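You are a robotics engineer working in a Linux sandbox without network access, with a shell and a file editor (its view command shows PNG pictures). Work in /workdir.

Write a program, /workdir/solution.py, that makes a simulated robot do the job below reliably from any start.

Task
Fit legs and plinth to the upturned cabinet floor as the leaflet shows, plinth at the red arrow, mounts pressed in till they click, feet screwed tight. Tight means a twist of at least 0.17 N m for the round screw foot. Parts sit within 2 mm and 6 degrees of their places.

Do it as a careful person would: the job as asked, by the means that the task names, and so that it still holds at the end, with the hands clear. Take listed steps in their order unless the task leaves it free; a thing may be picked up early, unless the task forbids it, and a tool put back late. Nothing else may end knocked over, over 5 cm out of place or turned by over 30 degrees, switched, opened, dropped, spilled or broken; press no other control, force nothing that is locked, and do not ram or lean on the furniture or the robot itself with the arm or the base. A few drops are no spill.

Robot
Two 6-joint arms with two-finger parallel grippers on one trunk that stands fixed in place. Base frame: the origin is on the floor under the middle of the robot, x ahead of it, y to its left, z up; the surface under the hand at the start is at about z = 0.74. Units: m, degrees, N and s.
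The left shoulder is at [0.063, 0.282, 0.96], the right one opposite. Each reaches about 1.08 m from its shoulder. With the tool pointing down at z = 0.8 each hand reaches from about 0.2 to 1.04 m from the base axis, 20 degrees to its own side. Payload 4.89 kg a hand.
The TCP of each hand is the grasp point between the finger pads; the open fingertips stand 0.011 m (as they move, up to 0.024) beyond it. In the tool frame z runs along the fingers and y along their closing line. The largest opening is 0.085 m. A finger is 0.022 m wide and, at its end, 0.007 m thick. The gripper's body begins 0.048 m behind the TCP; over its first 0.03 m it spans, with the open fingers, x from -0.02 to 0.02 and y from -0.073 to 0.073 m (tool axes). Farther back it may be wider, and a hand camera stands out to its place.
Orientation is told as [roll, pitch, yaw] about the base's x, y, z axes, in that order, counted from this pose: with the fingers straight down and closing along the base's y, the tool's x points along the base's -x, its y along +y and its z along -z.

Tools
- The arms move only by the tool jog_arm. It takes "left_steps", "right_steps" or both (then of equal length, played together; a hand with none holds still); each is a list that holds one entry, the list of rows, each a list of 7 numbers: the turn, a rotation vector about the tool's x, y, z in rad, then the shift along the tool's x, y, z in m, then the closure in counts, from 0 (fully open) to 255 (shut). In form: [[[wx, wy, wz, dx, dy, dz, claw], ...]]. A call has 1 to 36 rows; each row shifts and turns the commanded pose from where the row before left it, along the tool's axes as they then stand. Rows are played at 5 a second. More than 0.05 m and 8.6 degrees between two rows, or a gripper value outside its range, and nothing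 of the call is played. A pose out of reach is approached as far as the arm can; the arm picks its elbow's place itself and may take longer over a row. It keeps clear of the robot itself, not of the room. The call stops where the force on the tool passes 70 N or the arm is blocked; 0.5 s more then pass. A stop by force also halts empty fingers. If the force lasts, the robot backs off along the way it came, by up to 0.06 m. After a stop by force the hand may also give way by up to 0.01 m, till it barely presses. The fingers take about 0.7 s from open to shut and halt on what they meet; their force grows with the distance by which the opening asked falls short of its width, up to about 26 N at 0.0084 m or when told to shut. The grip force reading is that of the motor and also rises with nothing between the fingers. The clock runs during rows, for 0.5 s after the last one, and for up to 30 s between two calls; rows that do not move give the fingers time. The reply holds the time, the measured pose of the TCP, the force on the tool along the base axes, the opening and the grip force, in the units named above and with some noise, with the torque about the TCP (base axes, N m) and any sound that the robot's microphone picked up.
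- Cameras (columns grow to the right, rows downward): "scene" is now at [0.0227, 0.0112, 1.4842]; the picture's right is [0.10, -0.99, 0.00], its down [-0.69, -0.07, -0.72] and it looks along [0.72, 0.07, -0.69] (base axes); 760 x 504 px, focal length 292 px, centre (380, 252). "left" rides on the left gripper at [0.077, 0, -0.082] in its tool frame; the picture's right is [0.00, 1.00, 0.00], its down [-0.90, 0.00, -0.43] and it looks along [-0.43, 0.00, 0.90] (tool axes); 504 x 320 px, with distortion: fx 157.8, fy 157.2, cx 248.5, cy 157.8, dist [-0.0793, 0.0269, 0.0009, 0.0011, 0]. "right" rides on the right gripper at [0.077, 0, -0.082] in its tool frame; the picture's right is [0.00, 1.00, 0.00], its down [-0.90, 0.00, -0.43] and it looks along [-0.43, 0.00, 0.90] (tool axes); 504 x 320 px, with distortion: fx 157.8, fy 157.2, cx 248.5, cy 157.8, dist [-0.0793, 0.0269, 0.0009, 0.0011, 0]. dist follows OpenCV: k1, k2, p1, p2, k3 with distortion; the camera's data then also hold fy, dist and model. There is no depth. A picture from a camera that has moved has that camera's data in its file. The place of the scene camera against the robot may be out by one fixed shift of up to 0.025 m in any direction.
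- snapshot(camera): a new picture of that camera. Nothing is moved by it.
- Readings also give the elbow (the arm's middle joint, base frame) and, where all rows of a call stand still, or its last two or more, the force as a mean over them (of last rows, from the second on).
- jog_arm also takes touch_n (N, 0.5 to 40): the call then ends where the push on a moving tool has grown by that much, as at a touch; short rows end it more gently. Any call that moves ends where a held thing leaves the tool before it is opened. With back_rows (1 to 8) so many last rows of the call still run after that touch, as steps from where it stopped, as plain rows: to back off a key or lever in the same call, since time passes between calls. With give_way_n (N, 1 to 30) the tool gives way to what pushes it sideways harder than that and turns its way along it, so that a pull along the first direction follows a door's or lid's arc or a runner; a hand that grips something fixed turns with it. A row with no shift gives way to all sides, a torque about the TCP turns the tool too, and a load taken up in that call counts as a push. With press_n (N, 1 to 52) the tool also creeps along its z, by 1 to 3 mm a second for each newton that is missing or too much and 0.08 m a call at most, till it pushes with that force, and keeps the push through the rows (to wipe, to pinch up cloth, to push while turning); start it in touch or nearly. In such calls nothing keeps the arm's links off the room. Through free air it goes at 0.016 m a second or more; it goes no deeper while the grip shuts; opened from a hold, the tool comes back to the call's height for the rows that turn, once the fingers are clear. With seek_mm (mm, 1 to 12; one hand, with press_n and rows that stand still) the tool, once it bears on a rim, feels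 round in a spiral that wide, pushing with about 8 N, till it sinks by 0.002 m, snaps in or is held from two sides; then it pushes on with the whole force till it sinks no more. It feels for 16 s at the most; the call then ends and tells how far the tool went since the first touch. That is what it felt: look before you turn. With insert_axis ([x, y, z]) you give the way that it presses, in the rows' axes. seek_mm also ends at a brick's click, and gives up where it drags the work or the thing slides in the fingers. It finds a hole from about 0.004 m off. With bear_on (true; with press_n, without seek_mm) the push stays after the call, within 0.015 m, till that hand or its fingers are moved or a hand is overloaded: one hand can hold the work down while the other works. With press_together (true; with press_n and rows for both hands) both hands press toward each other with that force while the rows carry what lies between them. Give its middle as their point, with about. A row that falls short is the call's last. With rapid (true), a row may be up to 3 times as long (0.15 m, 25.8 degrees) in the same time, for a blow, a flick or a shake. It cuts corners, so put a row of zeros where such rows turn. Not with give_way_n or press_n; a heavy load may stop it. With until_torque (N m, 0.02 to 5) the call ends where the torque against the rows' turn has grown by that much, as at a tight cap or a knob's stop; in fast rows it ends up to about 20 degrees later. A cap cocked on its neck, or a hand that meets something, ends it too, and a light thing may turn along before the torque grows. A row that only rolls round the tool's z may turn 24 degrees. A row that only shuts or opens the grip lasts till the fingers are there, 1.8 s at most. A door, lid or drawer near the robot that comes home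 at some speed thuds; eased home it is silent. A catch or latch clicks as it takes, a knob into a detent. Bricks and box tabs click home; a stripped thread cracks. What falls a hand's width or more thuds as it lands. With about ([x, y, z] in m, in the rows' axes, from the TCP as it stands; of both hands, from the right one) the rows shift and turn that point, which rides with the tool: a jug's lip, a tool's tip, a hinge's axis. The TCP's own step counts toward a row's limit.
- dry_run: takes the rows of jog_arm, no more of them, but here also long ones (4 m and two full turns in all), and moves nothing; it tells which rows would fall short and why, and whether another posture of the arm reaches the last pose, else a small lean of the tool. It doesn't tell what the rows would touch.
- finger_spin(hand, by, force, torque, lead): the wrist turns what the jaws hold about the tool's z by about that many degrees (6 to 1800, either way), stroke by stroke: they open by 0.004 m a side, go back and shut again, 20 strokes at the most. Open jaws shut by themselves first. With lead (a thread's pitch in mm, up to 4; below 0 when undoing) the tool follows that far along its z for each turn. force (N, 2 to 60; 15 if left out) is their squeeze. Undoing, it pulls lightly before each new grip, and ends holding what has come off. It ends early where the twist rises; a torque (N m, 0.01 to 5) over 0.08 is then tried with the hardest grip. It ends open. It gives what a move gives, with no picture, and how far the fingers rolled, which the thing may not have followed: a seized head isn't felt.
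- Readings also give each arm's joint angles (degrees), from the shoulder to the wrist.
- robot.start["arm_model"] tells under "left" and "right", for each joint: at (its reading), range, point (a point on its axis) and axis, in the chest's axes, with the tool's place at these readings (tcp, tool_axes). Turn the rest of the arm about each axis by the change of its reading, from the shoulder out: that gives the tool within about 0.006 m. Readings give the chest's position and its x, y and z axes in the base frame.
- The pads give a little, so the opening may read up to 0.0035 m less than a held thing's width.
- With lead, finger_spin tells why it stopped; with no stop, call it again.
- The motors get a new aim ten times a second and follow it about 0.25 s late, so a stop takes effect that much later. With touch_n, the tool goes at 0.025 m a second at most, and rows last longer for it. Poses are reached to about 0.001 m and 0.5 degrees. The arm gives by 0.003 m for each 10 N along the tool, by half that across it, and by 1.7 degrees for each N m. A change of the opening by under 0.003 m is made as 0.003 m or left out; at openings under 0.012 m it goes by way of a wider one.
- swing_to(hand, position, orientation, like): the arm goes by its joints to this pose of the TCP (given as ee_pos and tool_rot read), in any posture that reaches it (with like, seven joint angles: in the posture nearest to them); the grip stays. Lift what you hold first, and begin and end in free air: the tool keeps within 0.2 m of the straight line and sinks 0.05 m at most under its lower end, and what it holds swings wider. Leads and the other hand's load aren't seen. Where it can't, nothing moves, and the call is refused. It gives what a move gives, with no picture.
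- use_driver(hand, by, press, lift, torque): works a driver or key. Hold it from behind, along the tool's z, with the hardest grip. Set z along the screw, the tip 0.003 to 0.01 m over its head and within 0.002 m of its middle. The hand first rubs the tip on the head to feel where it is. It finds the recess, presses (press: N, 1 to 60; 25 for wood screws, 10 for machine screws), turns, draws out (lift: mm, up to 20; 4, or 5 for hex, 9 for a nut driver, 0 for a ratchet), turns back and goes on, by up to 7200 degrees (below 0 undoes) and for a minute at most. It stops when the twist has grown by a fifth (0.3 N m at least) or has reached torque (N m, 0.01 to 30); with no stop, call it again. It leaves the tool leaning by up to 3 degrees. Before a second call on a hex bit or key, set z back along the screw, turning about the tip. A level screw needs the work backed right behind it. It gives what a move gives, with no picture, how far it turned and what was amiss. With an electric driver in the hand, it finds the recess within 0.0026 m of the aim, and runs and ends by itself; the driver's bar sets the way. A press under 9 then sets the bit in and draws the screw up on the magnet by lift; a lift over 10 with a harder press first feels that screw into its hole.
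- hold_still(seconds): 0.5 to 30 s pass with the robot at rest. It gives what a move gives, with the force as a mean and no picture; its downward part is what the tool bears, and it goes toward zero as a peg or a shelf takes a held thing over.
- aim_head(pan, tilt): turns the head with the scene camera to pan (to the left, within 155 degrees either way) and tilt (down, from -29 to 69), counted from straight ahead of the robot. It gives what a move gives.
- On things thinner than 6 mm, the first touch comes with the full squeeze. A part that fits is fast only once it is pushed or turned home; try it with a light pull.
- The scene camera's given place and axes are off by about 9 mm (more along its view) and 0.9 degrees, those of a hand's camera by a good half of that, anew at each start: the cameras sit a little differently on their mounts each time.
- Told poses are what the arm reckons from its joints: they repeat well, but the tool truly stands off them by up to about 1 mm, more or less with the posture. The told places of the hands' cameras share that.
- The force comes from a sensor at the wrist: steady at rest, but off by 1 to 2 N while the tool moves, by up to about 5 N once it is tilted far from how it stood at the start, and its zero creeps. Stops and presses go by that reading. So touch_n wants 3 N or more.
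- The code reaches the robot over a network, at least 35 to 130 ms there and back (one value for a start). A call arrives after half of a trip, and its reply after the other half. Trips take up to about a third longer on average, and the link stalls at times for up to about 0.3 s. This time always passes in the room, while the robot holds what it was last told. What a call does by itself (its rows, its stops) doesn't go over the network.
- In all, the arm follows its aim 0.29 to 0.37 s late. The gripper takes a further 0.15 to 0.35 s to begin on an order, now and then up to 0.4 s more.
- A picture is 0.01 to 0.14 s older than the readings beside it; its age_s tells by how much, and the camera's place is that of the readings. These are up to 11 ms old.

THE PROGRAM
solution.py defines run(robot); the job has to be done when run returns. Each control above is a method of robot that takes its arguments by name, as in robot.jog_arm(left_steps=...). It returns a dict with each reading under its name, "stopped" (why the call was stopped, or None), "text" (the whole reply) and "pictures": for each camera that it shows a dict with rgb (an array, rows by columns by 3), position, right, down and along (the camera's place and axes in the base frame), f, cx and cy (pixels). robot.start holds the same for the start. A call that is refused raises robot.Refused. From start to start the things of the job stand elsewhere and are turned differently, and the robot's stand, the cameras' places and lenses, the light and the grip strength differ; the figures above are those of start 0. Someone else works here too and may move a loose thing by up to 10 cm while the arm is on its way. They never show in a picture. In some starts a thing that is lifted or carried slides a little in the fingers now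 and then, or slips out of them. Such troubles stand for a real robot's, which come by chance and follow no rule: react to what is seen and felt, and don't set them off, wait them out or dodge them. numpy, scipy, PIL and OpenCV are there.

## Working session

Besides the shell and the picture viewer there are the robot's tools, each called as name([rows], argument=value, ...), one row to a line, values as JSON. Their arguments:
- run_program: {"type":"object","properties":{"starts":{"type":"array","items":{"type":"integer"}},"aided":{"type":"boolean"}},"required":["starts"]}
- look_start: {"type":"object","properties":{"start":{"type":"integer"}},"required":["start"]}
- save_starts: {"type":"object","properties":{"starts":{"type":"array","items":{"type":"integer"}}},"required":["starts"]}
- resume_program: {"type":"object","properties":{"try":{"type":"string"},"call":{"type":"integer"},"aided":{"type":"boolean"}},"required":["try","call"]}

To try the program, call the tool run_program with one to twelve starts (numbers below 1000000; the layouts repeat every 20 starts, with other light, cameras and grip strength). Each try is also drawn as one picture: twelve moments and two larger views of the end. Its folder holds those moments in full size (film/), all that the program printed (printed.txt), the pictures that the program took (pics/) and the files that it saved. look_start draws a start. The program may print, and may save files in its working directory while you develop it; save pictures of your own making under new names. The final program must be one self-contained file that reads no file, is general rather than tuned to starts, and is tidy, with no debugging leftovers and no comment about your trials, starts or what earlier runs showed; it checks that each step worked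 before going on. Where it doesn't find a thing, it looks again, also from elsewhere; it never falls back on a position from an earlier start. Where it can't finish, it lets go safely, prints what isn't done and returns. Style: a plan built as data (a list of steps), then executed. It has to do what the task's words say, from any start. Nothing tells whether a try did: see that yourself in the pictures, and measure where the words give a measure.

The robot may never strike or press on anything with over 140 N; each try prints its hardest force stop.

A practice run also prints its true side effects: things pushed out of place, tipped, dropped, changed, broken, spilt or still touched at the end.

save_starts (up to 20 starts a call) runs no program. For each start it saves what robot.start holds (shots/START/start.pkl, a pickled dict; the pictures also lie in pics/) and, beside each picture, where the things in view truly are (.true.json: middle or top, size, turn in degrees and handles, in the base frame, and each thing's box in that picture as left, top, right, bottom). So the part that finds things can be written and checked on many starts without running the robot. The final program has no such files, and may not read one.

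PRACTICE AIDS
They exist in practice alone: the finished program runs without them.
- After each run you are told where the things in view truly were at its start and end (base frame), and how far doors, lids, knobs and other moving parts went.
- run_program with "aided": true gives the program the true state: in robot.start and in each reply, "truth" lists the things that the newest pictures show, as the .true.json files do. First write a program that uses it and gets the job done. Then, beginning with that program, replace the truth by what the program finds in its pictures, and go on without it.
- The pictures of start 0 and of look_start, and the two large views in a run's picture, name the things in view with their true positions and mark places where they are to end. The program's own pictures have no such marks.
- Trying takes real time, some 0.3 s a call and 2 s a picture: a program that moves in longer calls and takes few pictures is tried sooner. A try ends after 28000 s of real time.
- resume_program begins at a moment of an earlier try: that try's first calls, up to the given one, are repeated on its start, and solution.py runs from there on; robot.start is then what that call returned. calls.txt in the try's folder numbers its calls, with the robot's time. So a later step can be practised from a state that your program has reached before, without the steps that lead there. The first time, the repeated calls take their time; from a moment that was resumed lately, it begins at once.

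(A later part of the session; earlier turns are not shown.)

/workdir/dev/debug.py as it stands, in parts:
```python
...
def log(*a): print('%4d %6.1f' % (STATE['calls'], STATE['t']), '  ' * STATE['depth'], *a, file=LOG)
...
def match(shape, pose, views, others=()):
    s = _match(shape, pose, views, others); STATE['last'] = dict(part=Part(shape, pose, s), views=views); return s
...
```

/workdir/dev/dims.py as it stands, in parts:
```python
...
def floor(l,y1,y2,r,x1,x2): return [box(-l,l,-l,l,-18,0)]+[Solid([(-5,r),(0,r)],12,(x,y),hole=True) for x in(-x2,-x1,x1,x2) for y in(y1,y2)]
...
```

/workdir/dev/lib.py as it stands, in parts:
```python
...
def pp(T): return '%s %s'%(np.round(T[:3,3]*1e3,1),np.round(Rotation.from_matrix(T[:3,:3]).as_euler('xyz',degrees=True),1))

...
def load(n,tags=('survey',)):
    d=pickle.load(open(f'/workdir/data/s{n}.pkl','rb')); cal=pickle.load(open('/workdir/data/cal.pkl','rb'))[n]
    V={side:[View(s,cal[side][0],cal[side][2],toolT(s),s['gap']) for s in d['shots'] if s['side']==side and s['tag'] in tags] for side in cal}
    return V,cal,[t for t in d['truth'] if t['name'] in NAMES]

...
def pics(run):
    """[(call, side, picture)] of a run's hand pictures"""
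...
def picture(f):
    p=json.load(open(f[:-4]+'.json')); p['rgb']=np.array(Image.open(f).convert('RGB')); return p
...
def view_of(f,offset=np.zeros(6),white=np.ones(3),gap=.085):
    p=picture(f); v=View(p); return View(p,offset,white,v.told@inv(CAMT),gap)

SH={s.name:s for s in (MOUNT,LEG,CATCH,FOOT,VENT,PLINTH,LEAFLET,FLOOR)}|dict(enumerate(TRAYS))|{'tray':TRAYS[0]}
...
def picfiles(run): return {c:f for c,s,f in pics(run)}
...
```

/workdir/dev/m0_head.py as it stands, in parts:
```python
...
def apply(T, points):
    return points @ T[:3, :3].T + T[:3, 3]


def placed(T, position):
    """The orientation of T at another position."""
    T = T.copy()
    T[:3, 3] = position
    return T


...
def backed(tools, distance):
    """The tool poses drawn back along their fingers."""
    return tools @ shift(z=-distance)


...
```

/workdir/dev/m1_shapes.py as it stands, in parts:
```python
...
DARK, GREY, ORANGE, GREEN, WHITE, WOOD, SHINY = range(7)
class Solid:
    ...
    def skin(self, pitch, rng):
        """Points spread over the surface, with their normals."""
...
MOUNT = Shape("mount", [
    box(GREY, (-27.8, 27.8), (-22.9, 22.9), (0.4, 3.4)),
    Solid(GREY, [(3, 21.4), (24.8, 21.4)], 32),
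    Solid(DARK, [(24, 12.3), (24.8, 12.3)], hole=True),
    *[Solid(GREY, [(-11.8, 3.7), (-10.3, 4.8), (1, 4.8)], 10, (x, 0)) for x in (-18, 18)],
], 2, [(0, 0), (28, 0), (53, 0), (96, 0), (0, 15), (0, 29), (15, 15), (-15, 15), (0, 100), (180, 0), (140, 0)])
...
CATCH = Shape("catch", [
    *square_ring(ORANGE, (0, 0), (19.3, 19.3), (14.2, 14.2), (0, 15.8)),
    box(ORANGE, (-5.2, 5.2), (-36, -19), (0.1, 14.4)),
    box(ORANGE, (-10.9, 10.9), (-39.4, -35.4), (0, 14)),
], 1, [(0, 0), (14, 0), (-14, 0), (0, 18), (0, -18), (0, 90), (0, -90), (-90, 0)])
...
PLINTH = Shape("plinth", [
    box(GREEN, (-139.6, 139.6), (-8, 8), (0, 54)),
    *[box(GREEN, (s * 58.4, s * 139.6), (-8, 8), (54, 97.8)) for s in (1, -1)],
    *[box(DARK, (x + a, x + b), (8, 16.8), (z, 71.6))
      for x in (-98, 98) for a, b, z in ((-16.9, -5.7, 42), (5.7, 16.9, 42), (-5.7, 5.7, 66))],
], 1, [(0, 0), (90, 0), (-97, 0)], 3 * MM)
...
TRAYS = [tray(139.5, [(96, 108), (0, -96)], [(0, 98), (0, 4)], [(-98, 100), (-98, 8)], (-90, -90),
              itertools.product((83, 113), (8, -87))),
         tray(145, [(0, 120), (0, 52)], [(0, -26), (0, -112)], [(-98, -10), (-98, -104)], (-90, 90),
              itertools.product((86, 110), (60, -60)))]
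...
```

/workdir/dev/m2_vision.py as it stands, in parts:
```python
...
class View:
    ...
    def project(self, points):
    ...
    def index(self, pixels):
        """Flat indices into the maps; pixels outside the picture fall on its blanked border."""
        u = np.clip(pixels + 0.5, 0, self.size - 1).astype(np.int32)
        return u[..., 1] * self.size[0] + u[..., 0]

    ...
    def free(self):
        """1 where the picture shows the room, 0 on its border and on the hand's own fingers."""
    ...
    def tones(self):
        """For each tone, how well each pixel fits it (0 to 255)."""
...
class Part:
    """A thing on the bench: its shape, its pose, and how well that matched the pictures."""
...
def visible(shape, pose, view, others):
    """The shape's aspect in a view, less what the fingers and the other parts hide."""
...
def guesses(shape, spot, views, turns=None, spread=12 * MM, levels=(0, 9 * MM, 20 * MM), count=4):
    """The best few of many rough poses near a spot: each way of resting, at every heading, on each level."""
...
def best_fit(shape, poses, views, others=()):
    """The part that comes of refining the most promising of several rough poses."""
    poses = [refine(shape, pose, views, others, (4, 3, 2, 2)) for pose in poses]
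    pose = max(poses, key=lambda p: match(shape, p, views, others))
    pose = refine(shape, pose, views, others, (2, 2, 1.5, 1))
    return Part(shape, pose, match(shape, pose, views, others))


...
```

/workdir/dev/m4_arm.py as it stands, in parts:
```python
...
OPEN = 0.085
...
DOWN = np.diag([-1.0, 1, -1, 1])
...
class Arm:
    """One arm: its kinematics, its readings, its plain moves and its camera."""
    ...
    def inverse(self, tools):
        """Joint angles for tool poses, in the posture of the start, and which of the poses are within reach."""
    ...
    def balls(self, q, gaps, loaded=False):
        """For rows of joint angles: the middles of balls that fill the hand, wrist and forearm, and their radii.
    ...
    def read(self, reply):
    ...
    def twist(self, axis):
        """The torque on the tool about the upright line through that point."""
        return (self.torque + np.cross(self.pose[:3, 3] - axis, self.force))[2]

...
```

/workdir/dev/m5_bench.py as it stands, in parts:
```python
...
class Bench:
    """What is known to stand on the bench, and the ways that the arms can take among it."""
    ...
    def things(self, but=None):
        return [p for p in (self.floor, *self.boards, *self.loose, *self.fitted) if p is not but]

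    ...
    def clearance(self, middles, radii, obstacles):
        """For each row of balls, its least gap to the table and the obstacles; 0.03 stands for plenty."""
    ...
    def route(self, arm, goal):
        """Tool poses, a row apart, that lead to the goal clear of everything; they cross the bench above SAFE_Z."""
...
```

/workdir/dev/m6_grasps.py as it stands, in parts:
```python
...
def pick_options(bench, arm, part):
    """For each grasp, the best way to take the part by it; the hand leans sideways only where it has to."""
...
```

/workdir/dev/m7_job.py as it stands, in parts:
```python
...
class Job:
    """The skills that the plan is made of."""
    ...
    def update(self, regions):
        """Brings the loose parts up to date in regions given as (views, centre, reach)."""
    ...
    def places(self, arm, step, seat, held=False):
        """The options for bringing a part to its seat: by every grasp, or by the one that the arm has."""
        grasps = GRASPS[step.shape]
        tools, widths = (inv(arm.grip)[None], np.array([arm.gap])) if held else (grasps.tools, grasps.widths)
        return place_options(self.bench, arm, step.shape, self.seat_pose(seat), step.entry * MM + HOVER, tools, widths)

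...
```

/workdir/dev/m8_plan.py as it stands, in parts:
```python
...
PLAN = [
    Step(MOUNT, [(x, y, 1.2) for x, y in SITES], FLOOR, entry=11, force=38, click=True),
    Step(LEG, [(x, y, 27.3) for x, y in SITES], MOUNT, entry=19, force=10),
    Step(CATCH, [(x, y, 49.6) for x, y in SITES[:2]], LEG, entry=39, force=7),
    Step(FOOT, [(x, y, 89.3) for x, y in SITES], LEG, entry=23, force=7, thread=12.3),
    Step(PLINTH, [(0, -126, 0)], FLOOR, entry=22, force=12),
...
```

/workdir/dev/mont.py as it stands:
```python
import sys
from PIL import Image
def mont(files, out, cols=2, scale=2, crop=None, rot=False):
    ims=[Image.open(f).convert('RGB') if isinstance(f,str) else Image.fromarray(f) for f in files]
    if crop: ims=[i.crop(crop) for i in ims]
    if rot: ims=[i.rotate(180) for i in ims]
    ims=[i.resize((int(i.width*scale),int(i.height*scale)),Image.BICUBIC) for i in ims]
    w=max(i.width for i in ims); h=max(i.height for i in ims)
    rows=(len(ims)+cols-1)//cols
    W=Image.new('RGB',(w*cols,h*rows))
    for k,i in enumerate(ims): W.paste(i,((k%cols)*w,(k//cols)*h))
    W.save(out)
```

```bash
cd /workdir && tail -28 runs/014_start101/log.txt | cut -c1-250; echo; tail -32 runs/014_start110/log.txt | cut -c1-330; echo; tail -12 runs/014_start107/log.txt | cut -c1-250; grep -n -B8 -A6 "no free way" runs/014_start119/log.txt | cut -c1-250;  grep -n -B3 -A8 "no longer" runs/014_start119/log.txt | cut -c1-350
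```

```text
 955 1341.8        update [('plinth', 0.58, 825, -252), ('vent', 0.3, 774, 347), ('foot', 0.39, 704, 538), ('foot', 0.38, 686, -393), ('foot', 0.37, 674, 455), ('foot', 0.34, 667, -264), ('catch', 0.44, 511, 292)] missing []
 955 1341.8      choose right [522.9 290.8 746. ] [  9.3   0.5 -98.1] 0.44 (-98, -78, 49.6)
 964 1356.8        !! inspect the catch is no longer where it was
 964 1356.8  RECOVER
 966 1359.4    SEARCH
 980 1379.7      update [('plinth', 0.58, 825, -252), ('vent', 0.3, 774, 347), ('foot', 0.39, 704, 538), ('foot', 0.38, 686, -393), ('foot', 0.37, 674, 455), ('foot', 0.34, 667, -264)] missing ['catch']
 980 1379.7  FIT catch 1 setbacks 5
 980 1379.7      SURVEY
1053 1469.7        update [('plinth', 0.58, 825, -252), ('vent', 0.3, 774, 347), ('foot', 0.39, 704, 538), ('foot', 0.38, 686, -393), ('foot', 0.37, 674, 455), ('foot', 0.34, 667, -264), ('catch', 0.39, 511, 292)] missing []
1053 1469.7      choose left [522.8 291.  745.7] [  8.9   0.9 -98.2] 0.39 (-98, -78, 49.6)
1061 1483.7        !! inspect the catch is no longer where it was
1061 1483.7  RECOVER
1063 1486.3    SEARCH
1077 1503.7      update [('plinth', 0.58, 825, -252), ('vent', 0.3, 774, 347), ('foot', 0.39, 704, 538), ('foot', 0.38, 686, -393), ('foot', 0.37, 674, 455), ('foot', 0.34, 667, -264)] missing ['catch']
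1077 1503.7  FIT catch 1 setbacks 6
1077 1503.7      SURVEY
1152 1595.0        update [('plinth', 0.58, 825, -252), ('vent', 0.3, 774, 347), ('foot', 0.39, 704, 538), ('foot', 0.38, 686, -393), ('foot', 0.37, 674, 455), ('foot', 0.34, 667, -264), ('catch', 0.41, 511, 292)] missing []
1152 1595.0      choose right [522.8 290.8 745.8] [  8.6   0.7 -98.3] 0.41 (-98, -78, 49.6)
1161 1610.0        !! inspect the catch is no longer where it was
1161 1610.0  RECOVER
1163 1612.5    SEARCH
1180 1636.1      update [('plinth', 0.58, 825, -252), ('vent', 0.3, 774, 347), ('foot', 0.39, 704, 538), ('foot', 0.38, 686, -393), ('foot', 0.37, 674, 455), ('foot', 0.34, 667, -264)] missing ['catch']
1180 1636.1  FIT catch 1 setbacks 7
1180 1636.1      SURVEY
1259 1733.2        update [('plinth', 0.58, 825, -252), ('vent', 0.3, 774, 347), ('foot', 0.39, 704, 538), ('foot', 0.38, 686, -393), ('foot', 0.37, 674, 455), ('foot', 0.34, 667, -264), ('catch', 0.43, 511, 292)] missing []
1259 1733.2      choose left [522.8 290.8 746.1] [  8.9  -0.4 -98.2] 0.43 (-98, -78, 49.6)
1269 1748.7        !! inspect the catch is no longer where it was
1271 1753.3  END wall 2816

 237  355.3        !! best_grasp the mount cannot be got at
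 237  355.3  RECOVER
 239  357.8  FIT mount 1 setbacks 2
 239  357.8      choose right [929.2 -71.9 771.8] [28.4  1.  91.2] 0.45 (98, 92, 1.2)
 246  367.5      inspect 0.46 [929.2 -71.7 771.8] [28.6  0.7 91.4] moved 0.1 err [-0.7  0.4 -0.5] tilt 29/29 yaw 91/92.0
 246  367.5        !! best_grasp the mount cannot be got at
 246  367.5  RECOVER
 248  370.0  FIT mount 1 setbacks 3
 248  370.0      choose left [929.2 -71.7 771.8] [28.6  0.7 91.4] 0.46 (98, 92, 1.2)
 257  387.1      inspect 0.52 [928.8 -71.8 771.2] [27.5  0.5 91.3] moved 0.7 err [-1.2  0.4 -1. ] tilt 28/29 yaw 91/92.0
 257  387.1        !! best_grasp the mount cannot be got at
 257  387.1  RECOVER
 259  389.6  FIT mount 1 setbacks 4
 259  389.6      choose right [928.8 -71.8 771.2] [27.5  0.5 91.3] 0.52 (98, 92, 1.2)
 267  405.2      inspect 0.46 [929.8 -71.7 771. ] [28.3  0.6 91.7] moved 1.2 err [-0.1  0.5 -1.3] tilt 28/29 yaw 92/92.0
 267  405.2        !! best_grasp the mount cannot be got at
 267  405.2  RECOVER
 269  407.6  FIT mount 1 setbacks 5
 269  407.6      choose right [929.8 -71.7 771. ] [28.3  0.6 91.7] 0.46 (98, 92, 1.2)
 276  417.3      inspect 0.45 [929.2 -71.7 771.7] [28.5  0.7 91.4] moved 1.0 err [-0.7  0.4 -0.6] tilt 29/29 yaw 91/92.0
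 276  417.3        !! best_grasp the mount cannot be got at
 276  417.3  RECOVER
 278  420.0  FIT mount 1 setbacks 6
 278  420.0      choose left [929.2 -71.7 771.7] [28.5  0.7 91.4] 0.45 (98, 92, 1.2)
 288  437.5      inspect 0.53 [928.8 -72.  771.8] [27.5  0.2 91.5] moved 0.6 err [-1.2  0.1 -0.5] tilt 28/29 yaw 91/92.0
 288  437.5        !! best_grasp the mount cannot be got at
 288  437.5  RECOVER
 290  439.9  FIT mount 1 setbacks 7
 290  439.9      choose right [928.8 -72.  771.8] [27.5  0.2 91.5] 0.53 (98, 92, 1.2)
 298  455.4      inspect 0.46 [929.4 -71.8 771.6] [28.6  0.5 91.5] moved 0.8 err [-0.5  0.3 -0.7] tilt 29/29 yaw 91/92.0
 298  455.4        !! best_grasp the mount cannot be got at
 299  460.1  END wall 764

 812 1278.8      inspect 0.61 [867.1 213.7 758. ] [  8.3  18.6 -34.7] moved 0.5 err [ 1.3 -0.2  0.1] tilt 20/19 yaw -35/146.0
 812 1278.8      grasp [-0.8  1.4 28.2] [  0.  -7. -60.] tool [872.3 206.9 784.9] [-12.1   9.3 -96.3] gap 54
 812 1278.8        !! travel no free way for the arm
 812 1278.8  RECOVER
 814 1281.9    SEARCH
 827 1298.7      update [('vent', 0.4, 897, 297), ('leg', 0.55, 681, 213), ('leg', 0.53, 776, 320), ('catch', 0.53, 573, 210), ('plinth', 0.53, 829, -338), ('foot', 0.5, 696, 417), ('leg', 0.46, 735, -212), ('foot', 0.46, 696, 322), ('foot', 0.46, 74
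 827 1298.7  FIT mount 1 setbacks 7
 827 1298.7      choose left [867.1 213.7 758. ] [  8.3  18.6 -34.7] 0.61 (-98, 92, 1.2)
 834 1310.3      inspect 0.64 [867.2 213.4 757.9] [  8.   18.1 -34.7] moved 0.3 err [ 1.3 -0.5  0. ] tilt 20/19 yaw -35/146.0
 834 1310.3      grasp [ 0.8 -1.4 28.2] [  0.   7. -60.] tool [872.3 206.7 784.8] [11.9 -8.8 83.8] gap 54
 834 1310.3        !! travel no free way for the arm
 835 1314.7  END wall 2445
311-1138 2078.3      stroke span 90 to go 225 turned 90 False F0 [ 0.  -1.   3.6] F [1.6 5.7 1.8] T [ 0.81 -0.3   0.16] gap 50.8 twist 0.08 lean 21
312-1167 2119.1      stroke span 90 to go 135 turned 90 False F0 [ 0.1 -1.9  3.6] F [-3.6 -1.4 11.2] T [ 0.19 -0.14  0.33] gap 50.5 twist 0.34 lean 23
313-1178 2135.2      stroke span 90 to go 45 turned 7 True F0 [-0.8 -0.8  0.7] F [ 0.5 -3.8  3.3] T [-0.19 -0.04  0.33] gap 50.5 twist 0.34 lean 22
314-1184 2143.5      measure 0.50 [ 0.7  0.4 -0.7] [ 0.9 -0.2 -0.2] err [-0.1  0.6 -0.3] tilt 1/0 yaw 158/165.0
315-1184 2143.5  FIT plinth 1 setbacks 0
316-1184 2143.5      choose right [ 972.9 -285.8  749. ] [ -0.1   0.  -90. ] 0.54 (0, -126, 0)
317-1191 2152.8      inspect 0.61 [ 972.7 -285.6  749.6] [ -0.    0.1 -90. ] moved 0.6 err [ 0.2 -0.7  0.5] tilt 0/0 yaw -90/-90.0
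318-1191 2152.8      grasp [ 3.9  0.  51.7] [ 0. 22.  0.] tool [ 972.8 -289.6  801.3] [ -0.   22.1 -90. ] gap 27
319:1191 2152.8        !! travel no free way for the arm
320-1191 2152.8  RECOVER
321-1193 2155.4    SEARCH
322-1206 2171.7      update [('vent', 0.33, 1003, 295), ('plinth', 0.61, 977, -285)] missing []
323-1206 2171.7  FIT plinth 1 setbacks 1
324-1206 2171.7      choose right [ 972.7 -285.6  749.6] [ -0.    0.1 -90. ] 0.61 (0, -126, 0)
325-1213 2182.7      inspect 0.61 [ 972.8 -285.5  749.6] [  0.    0.1 -89.9] moved 0.1 err [ 0.2 -0.6  0.5] tilt 0/0 yaw -90/-90.0
49- 196  312.7      choose right [ 718.7 -399.2  763.2] [ 95.1  -0.2 -87.9] 0.58 (98, -78, 1.2)
50- 204  327.3      inspect 0.57 [ 718.6 -399.   763. ] [ 95.   -0.5 -87.9] moved 0.3 err [ 0.1 -0.3 -0.6] tilt 95/96 yaw -88/-88.0
51- 204  327.3      grasp [  0.  -10.6  -0.8] [180.  75.  90.] tool [ 718.5 -399.   773.6] [-0.5 10.   2. ] gap 67
52: 208  332.4      !! fetch the mount is no longer where it was
53- 208  332.4  RECOVER
54- 211  337.0    SEARCH
55- 224  352.4      update [('foot', 0.62, 891, -425), ('leg', 0.6, 875, -165), ('vent', 0.33, 1003, 295), ('foot', 0.57, 829, 477), ('catch', 0.54, 774, -195), ('plinth', 0.54, 977, -285), ('leg', 0.54, 936, 404), ('leg', 0.54, 922, -239), ('foot', 0.53, 846, -308), ('leg', 0.52, 873, 244), ('foot', 0.48, 1077, 445), ('catch', 0.42, 773, 251), ('m
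56- 224  352.4  FIT mount 1 setbacks 1
57- 224  352.4      choose right [ 709.6 -458.2  762.6] [ 96.7  -0.7 -88.7] 0.57 (98, -78, 1.2)
58- 231  365.2      inspect 0.59 [ 709.1 -457.6  763.1] [ 95.3  -0.2 -89. ] moved 1.0 err [-0.3 -0.8 -0.5] tilt 95/96 yaw -89/-89.0
59- 231  365.2      grasp [ 0.  10.6 -0.8] [180. -75.  90.] tool [ 709.  -457.6  773.8] [   0.2   -9.7 -179. ] gap 67
60- 236  374.2      take, last match 0.60 err [-0.4 -0.8  0.3] tilt 96/96 yaw -89/-89.0
```

```bash
cd /workdir && cat > /tmp/t1.py <<'E'
exec(open('/workdir/dev/lib.py').read())
np.set_printoptions(suppress=True,linewidth=200,precision=2)
def restore(path):
    S = pickle.load(open(path, 'rb'))
    job = Job.__new__(Job); job.robot, job.plan, job.doubt, job.rng, job.setbacks = None, PLAN, None, np.random.default_rng(0), 0
    job.arms = []
    for d in S['arms']:
        a = Arm.__new__(Arm); vars(a).update(d); a.part = None; job.arms.append(a)
    b = job.bench = Bench(job.arms, S['floor']); b.boards = [Part(SH[n], p) for n, p in S['boards']]
    b.loose = [Part(SH[n], p, s) for n, p, s in S['loose']]; b.fitted = [Part(SH[n], p) for n, p in S['fitted']]
    return job
for path,shape,step,seat in (('014_start107/state_0827',MOUNT,PLAN[0],(-98,92,1.2)),('014_start119/state_1184',PLINTH,PLAN[4],(0,-126,0)),('014_start110/state_0290',MOUNT,PLAN[0],(98,92,1.2))):
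    job=restore(f'/workdir/runs/{path}.pkl'); b=job.bench
    part=[p for p in b.loose if p.shape is shape][0]
    print(path,pp(b.floor.pose),[pp(p.pose) for p in b.boards],pp(part.pose))
    for arm in job.arms:
        po=pick_options(b,arm,part); pl=job.places(arm,step,seat).costs
        print(arm.side,'pick',np.isfinite(po.costs).sum(),po.costs.min(),'place',np.isfinite(pl).sum(),pl.min(),'both',(po.costs+pl).min())
        if np.isfinite(po.costs).any():
            k=np.argmin(po.costs+np.minimum(pl,9)); tool=po.tools[k]; print(pp(tool@DOWN))
            for back in (0,.055,.065):
                q,r=arm.inverse(backed(tool,back)[None]); print('  back',back,r,np.degrees(q[0]),[b.clearance(*arm.balls(q,g),b.things(part))*1e3 for g in (po.gaps[k],OPEN)])
E
OMP_NUM_THREADS=1 python3 /tmp/t1.py
python3 - <<'E'
exec(open('/workdir/dev/lib.py').read())
P=[(c,s,f) for c,s,f in pics('014_start101') if 1053<c<1062 or 1152<c<1162]
print(P)
mont([f for c,s,f in P],'/tmp/m.png',2,1.5,rot=True)
E
```

```text
014_start107/state_0827 [736.9 -21.  760. ] [  0.    0.  -90.1] ['[921.4 -90.8 742.8] [-0.2  0.2 -1.9]', '[727.  288.9 748.8] [ 0.1  0.1 -0.1]', '[ 727.3 -333.1  749.1] [-0.2 -0.  -3.3]'] [867.1 213.7 758. ] [  8.3  18.6 -34.7]
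left pick 149 0.027466332124102422 place 179 7.066209056216798e-08 both 0.286237060051268
[872.  206.  788.9] [ -2.4  13.2 -66.2]
  back 0 [ True] [  8.42  67.02  35.58  93.46  99.79 -56.74] [array([8.24]), array([14.87])]
  back 0.055 [ True] [  9.03  67.61  26.47  84.83  99.69 -56.13] [array([30.]), array([30.])]
  back 0.065 [ True] [  9.13  68.02  24.21  82.97  99.67 -56.02] [array([30.]), array([30.])]
right pick 25 1.2596480500434641 place 106 0.05466813003059122 both 2.2671762978548493
[864.6 201.2 786.4] [ 22.5 -25.7  13.3]
  back 0 [ True] [ 26.19  78.55  27.11 135.41  73.55  12.09] [array([10.38]), array([14.23])]
  back 0.055 [ True] [ 25.14  68.58  40.87 138.92  73.03  11.14] [array([30.]), array([30.])]
  back 0.065 [ True] [ 24.94  67.02  42.79 139.22  72.94  10.97] [array([30.]), array([30.])]
014_start119/state_1184 [879.6  26.6 760. ] [  0.    0.  -91.9] ['[1077.     0.2  742. ] [ 0.2  0.2 -3.4]', '[873.8 340.9 748.8] [ 0.   0.1 -0.2]', '[ 875.  -285.7  749.6] [-0.1 -0.1  0.1]'] [ 972.9 -285.8  749. ] [ -0.1   0.  -90. ]
left pick 0 inf place 26 0.028988128267661933 both inf
right pick 3 0.5679885879909767 place 25 0.028988128267661933 both 1.1367045569018708
[ 973.  -291.9  806.3] [ -0.1  22.  -90.1]
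  back 0 [ True] [-6.08 76.43 17.17 91.04 68.14 83.48] [array([30.]), array([30.])]
  back 0.055 [ True] [-7.38 76.2  10.05 83.18 68.2  82.09] [array([30.]), array([30.])]
  back 0.065 [False] [-7.61 76.88  7.27 80.98 68.21 81.83] [array([30.]), array([30.])]
014_start110/state_0290 [833.8  30.1 760. ] [  0.   0. -90.] ['[1018.9   38.9  743.9] [ 0.2  0.3 -3.2]', '[819.2 340.9 749. ] [0.1 0.1 1.4]', '[ 830.4 -287.6  749.1] [ 0.  -0.   2.4]'] [928.8 -72.  771.8] [27.5  0.2 91.5]
left pick 19 0.6778913263574458 place 0 inf both inf
[931.8 -65.8 800.7] [-14.4 -20.2 -20.6]
  back 0 [ True] [ 17.66  79.23  18.4  117.08  74.58  -2.83] [array([11.8]), array([16.64])]
  back 0.055 [ True] [ 16.71  70.17  29.58 118.95  74.27  -3.76] [array([30.]), array([30.])]
  back 0.065 [ True] [ 16.54  68.81  30.99 118.95  74.21  -3.93] [array([30.]), array([30.])]
right pick 26 0.3402601678470224 place 0 inf both inf
[930.5 -71.9 801.5] [ -0.2 -17.5   1.5]
  back 0 [ True] [ 14.64  67.13  41.05 125.16  94.08  12.52] [array([13.36]), array([1.94])]
  back 0.055 [ True] [ 14.91  61.15  45.08 123.2   94.16  12.78] [array([30.]), array([23.11])]
  back 0.065 [ True] [ 14.96  60.15  45.63 122.74  94.17  12.83] [array([30.]), array([24.79])]
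[(1058, 'left', '/workdir/runs/014_start101/pics/1119_left.png'), (1061, 'left', '/workdir/runs/014_start101/pics/1122_left.png'), (1157, 'right', '/workdir/runs/014_start101/pics/1219_right.png'), (1161, 'right', '/workdir/runs/014_start101/pics/1223_right.png')]
```

View /tmp/m.png

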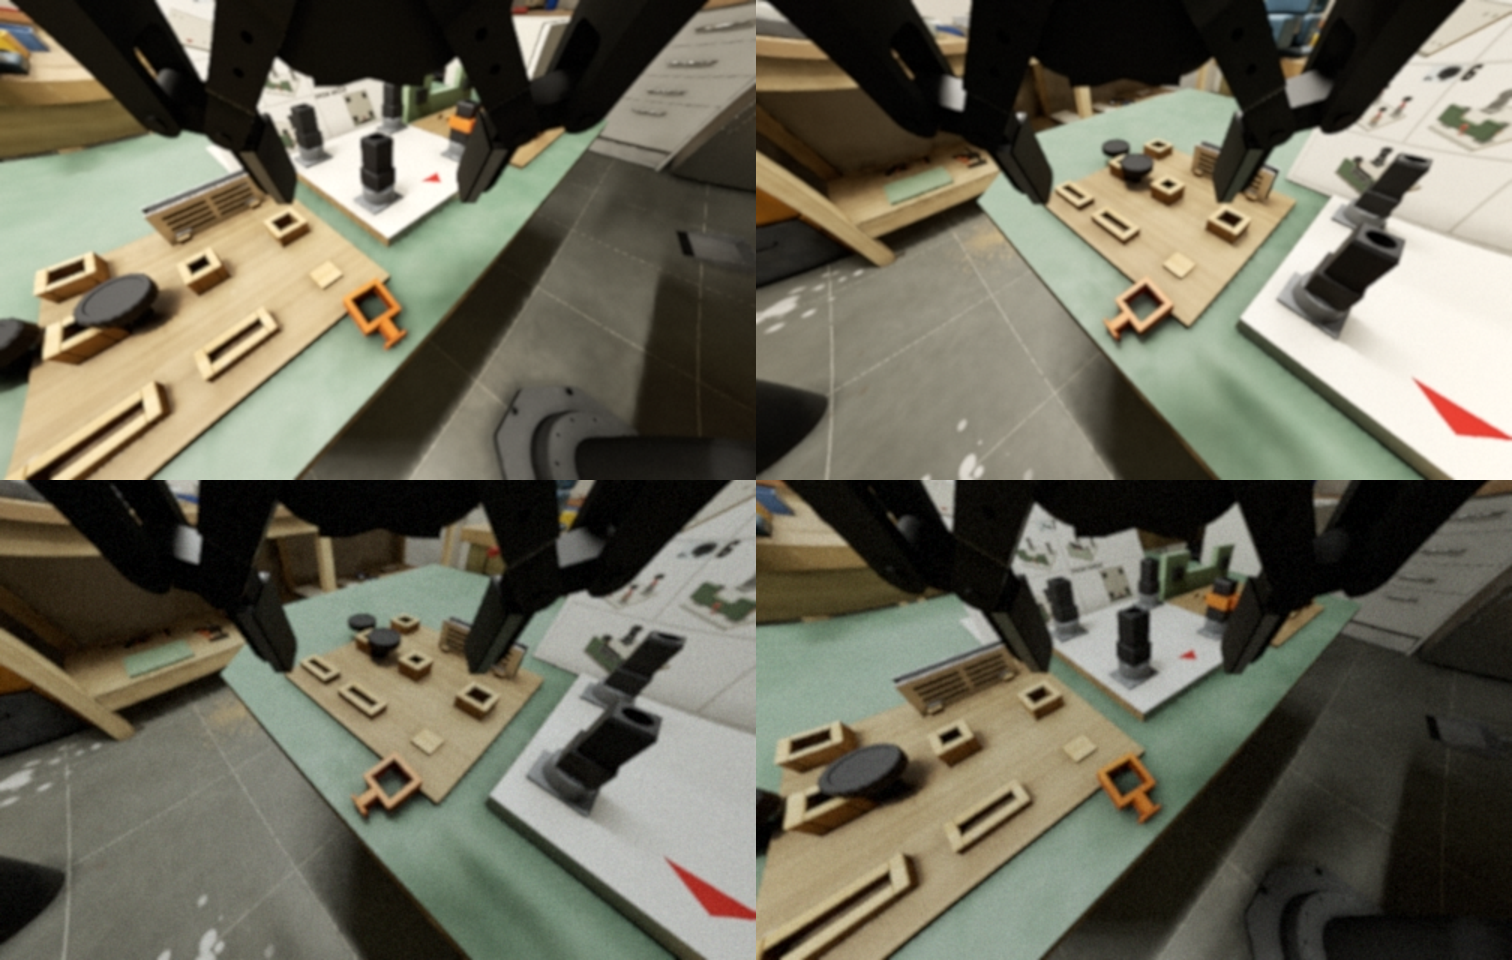

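```bash
cd /workdir && cat >> /tmp/t1.py <<'E'
print('-----')
job=restore('/workdir/runs/014_start101/state_1152.pkl'); b=job.bench
part=[p for p in b.loose if p.shape is CATCH][0]
for arm,cs in ((job.arms[0],(1058,1061)),(job.arms[1],(1157,1161))):
    V=[view_of(picfiles('014_start101')[c],arm.offset,arm.white) for c in cs]
    s=best_fit(CATCH,[part.pose]+guesses(CATCH,part.middle,V),V,b.things(part)); print(pp(s.pose),s.score)
    for v in V:
        e,o,sk=visible(CATCH,s.pose,v,b.things(part)); idx=v.index(v.project(apply(s.pose,CATCH.skin[sk])))
        rgb=(v.picture['rgb']/v.white).reshape(-1,3)[idx]; red,blue=np.log((rgb[:,::2]+18)/(rgb[:,1:2]+18)).T
        print(' view',match(CATCH,s.pose,[v],b.things(part)),len(e),v.tones[ORANGE][idx].mean()/255,np.percentile(red,[10,30,50,90]),np.percentile(blue,[10,30,50,90]))
        tr=[p for p in b.boards if p.shape in TRAYS and p.pose[1,3]>0][0]; pts=apply(tr.pose,tr.shape.skin[tr.shape.skin_normals[:,2]>.9]); idx=v.index(v.project(pts)); idx=idx[v.free[idx]>0]
        rgb=(v.picture['rgb']/v.white).reshape(-1,3)[idx]; red,blue=np.log((rgb[:,::2]+18)/(rgb[:,1:2]+18)).T
        print('     wood',np.percentile(red,[10,30,50,90]),np.percentile(blue,[10,30,50,90]))
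print('-----')
job=restore('/workdir/runs/014_start107/state_0827.pkl'); b=job.bench; arm=job.arms[0]
tool=placed(twist(Rotation.from_euler('xyz',[11.9,-8.8,83.8],degrees=True).as_rotvec())@DOWN,[.8723,.2067,.7848])
for back in (0,.03,.055,.065,.1):
    q,r=arm.inverse(backed(tool,back)[None]); m,rad=arm.balls(q,OPEN); print(back,r,np.degrees(q[0]),[(p.shape.name,round(float(c*1e3))) for p in b.things() if (c:=b.clearance(m,rad,[p])[0])<.03], (m[0,:,2]-rad).min())
print(b.route(arm,backed(tool,.065)) is None, pp(arm.aim@DOWN))
E
OMP_NUM_THREADS=1 python3 /tmp/t1.py | sed -n '/-----/,$p'
```

```text
-----Traceback (most recent call last):
  File "/tmp/t1.py", line 24, in <module>
    job=restore('/workdir/runs/014_start101/state_1152.pkl'); b=job.bench
  File "/tmp/t1.py", line 4, in restore
    S = pickle.load(open(path, 'rb'))
                    ~~~~^^^^^^^^^^^^
FileNotFoundError: [Errno 2] No such file or directory: '/workdir/runs/014_start101/state_1152.pkl'
```

```bash
cd /workdir && ls runs/014_start101/state_*; sed -i 's#014_start101/state_1152#014_start101/state_0980#; s#^part=\[p for p in b.loose if p.shape is CATCH\]\[0\]#part=Part(CATCH,placed(twist(Rotation.from_euler("xyz",[8.9,0,-98.2],degrees=True).as_rotvec()),[.5228,.2908,.746]))#' /tmp/t1.py; OMP_NUM_THREADS=1 python3 /tmp/t1.py | sed -n '/-----/,$p'
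```

```text
runs/014_start101/state_0069.pkl
runs/014_start101/state_0111.pkl
runs/014_start101/state_0222.pkl
runs/014_start101/state_0266.pkl
runs/014_start101/state_0358.pkl
runs/014_start101/state_0400.pkl
runs/014_start101/state_0442.pkl
runs/014_start101/state_0483.pkl
runs/014_start101/state_0542.pkl
runs/014_start101/state_0584.pkl
runs/014_start101/state_0607.pkl
runs/014_start101/state_0699.pkl
runs/014_start101/state_0793.pkl
runs/014_start101/state_0885.pkl
runs/014_start101/state_0980.pkl
runs/014_start101/state_1077.pkl
runs/014_start101/state_1180.pkl
-----
[523.3 290.3 745.9] [  8.5   1.8 -98.3] 0.2224906897987966
 view 0.3206170454642599 298 0.49071744304658277 [0.29 0.35 0.39 0.59] [-0.75 -0.65 -0.6  -0.4 ]
     wood [0.06 0.08 0.09 0.2 ] [-0.34 -0.23 -0.2  -0.15]
 view 0.1310109177105561 280 0.06551209316213795 [0.13 0.16 0.2  0.47] [-0.43 -0.3  -0.23 -0.16]
     wood [0.06 0.07 0.08 0.18] [-0.3  -0.21 -0.19 -0.15]
[523.3 291.9 746.3] [  8.9   2.1 -98.2] 0.2126434905924706
 view 0.11015802384389156 297 0.03423907634119638 [0.15 0.18 0.21 0.48] [-0.4  -0.3  -0.24 -0.18]
     wood [0.07 0.08 0.1  0.18] [-0.33 -0.23 -0.21 -0.17]
 view 0.30317646840947116 297 0.46882612075667274 [0.3  0.36 0.42 0.57] [-0.75 -0.65 -0.6  -0.38]
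     wood [0.07 0.08 0.1  0.2 ] [-0.34 -0.25 -0.22 -0.17]
-----
0 [ True] [ 7.92 70.36 28.82 86.9  98.25 93.54] [('floor', 23), ('leaflet', 23), ('tray', 23), ('tray', 23), ('vent', 17), ('leg', 23), ('leg', 23), ('catch', 23), ('plinth', 23), ('foot', 23), ('leg', 23), ('foot', 23), ('foot', 23), ('foot', 23), ('leg', 23), ('catch', 23), ('mount', 16), ('mount', 23), ('mount', 23), ('mount', 23)] 0.7631919625758008
0.03 [ True] [ 8.2  71.51 22.2  81.4  98.19 93.81] [] 0.7922015893063385
0.055 [ True] [ 8.43 73.94 13.72 75.31 98.14 94.04] [] 0.8163762790821664
0.065 [False] [ 8.52 76.14  7.79 71.56 98.12 94.12] [] 0.8260461552023685
0.1 [False] [ 8.83 77.66  0.01 65.27 98.05 94.43] [] 0.8571674477166634
True [855.  188.8 947.6] [ -0. -20.  60.]
```

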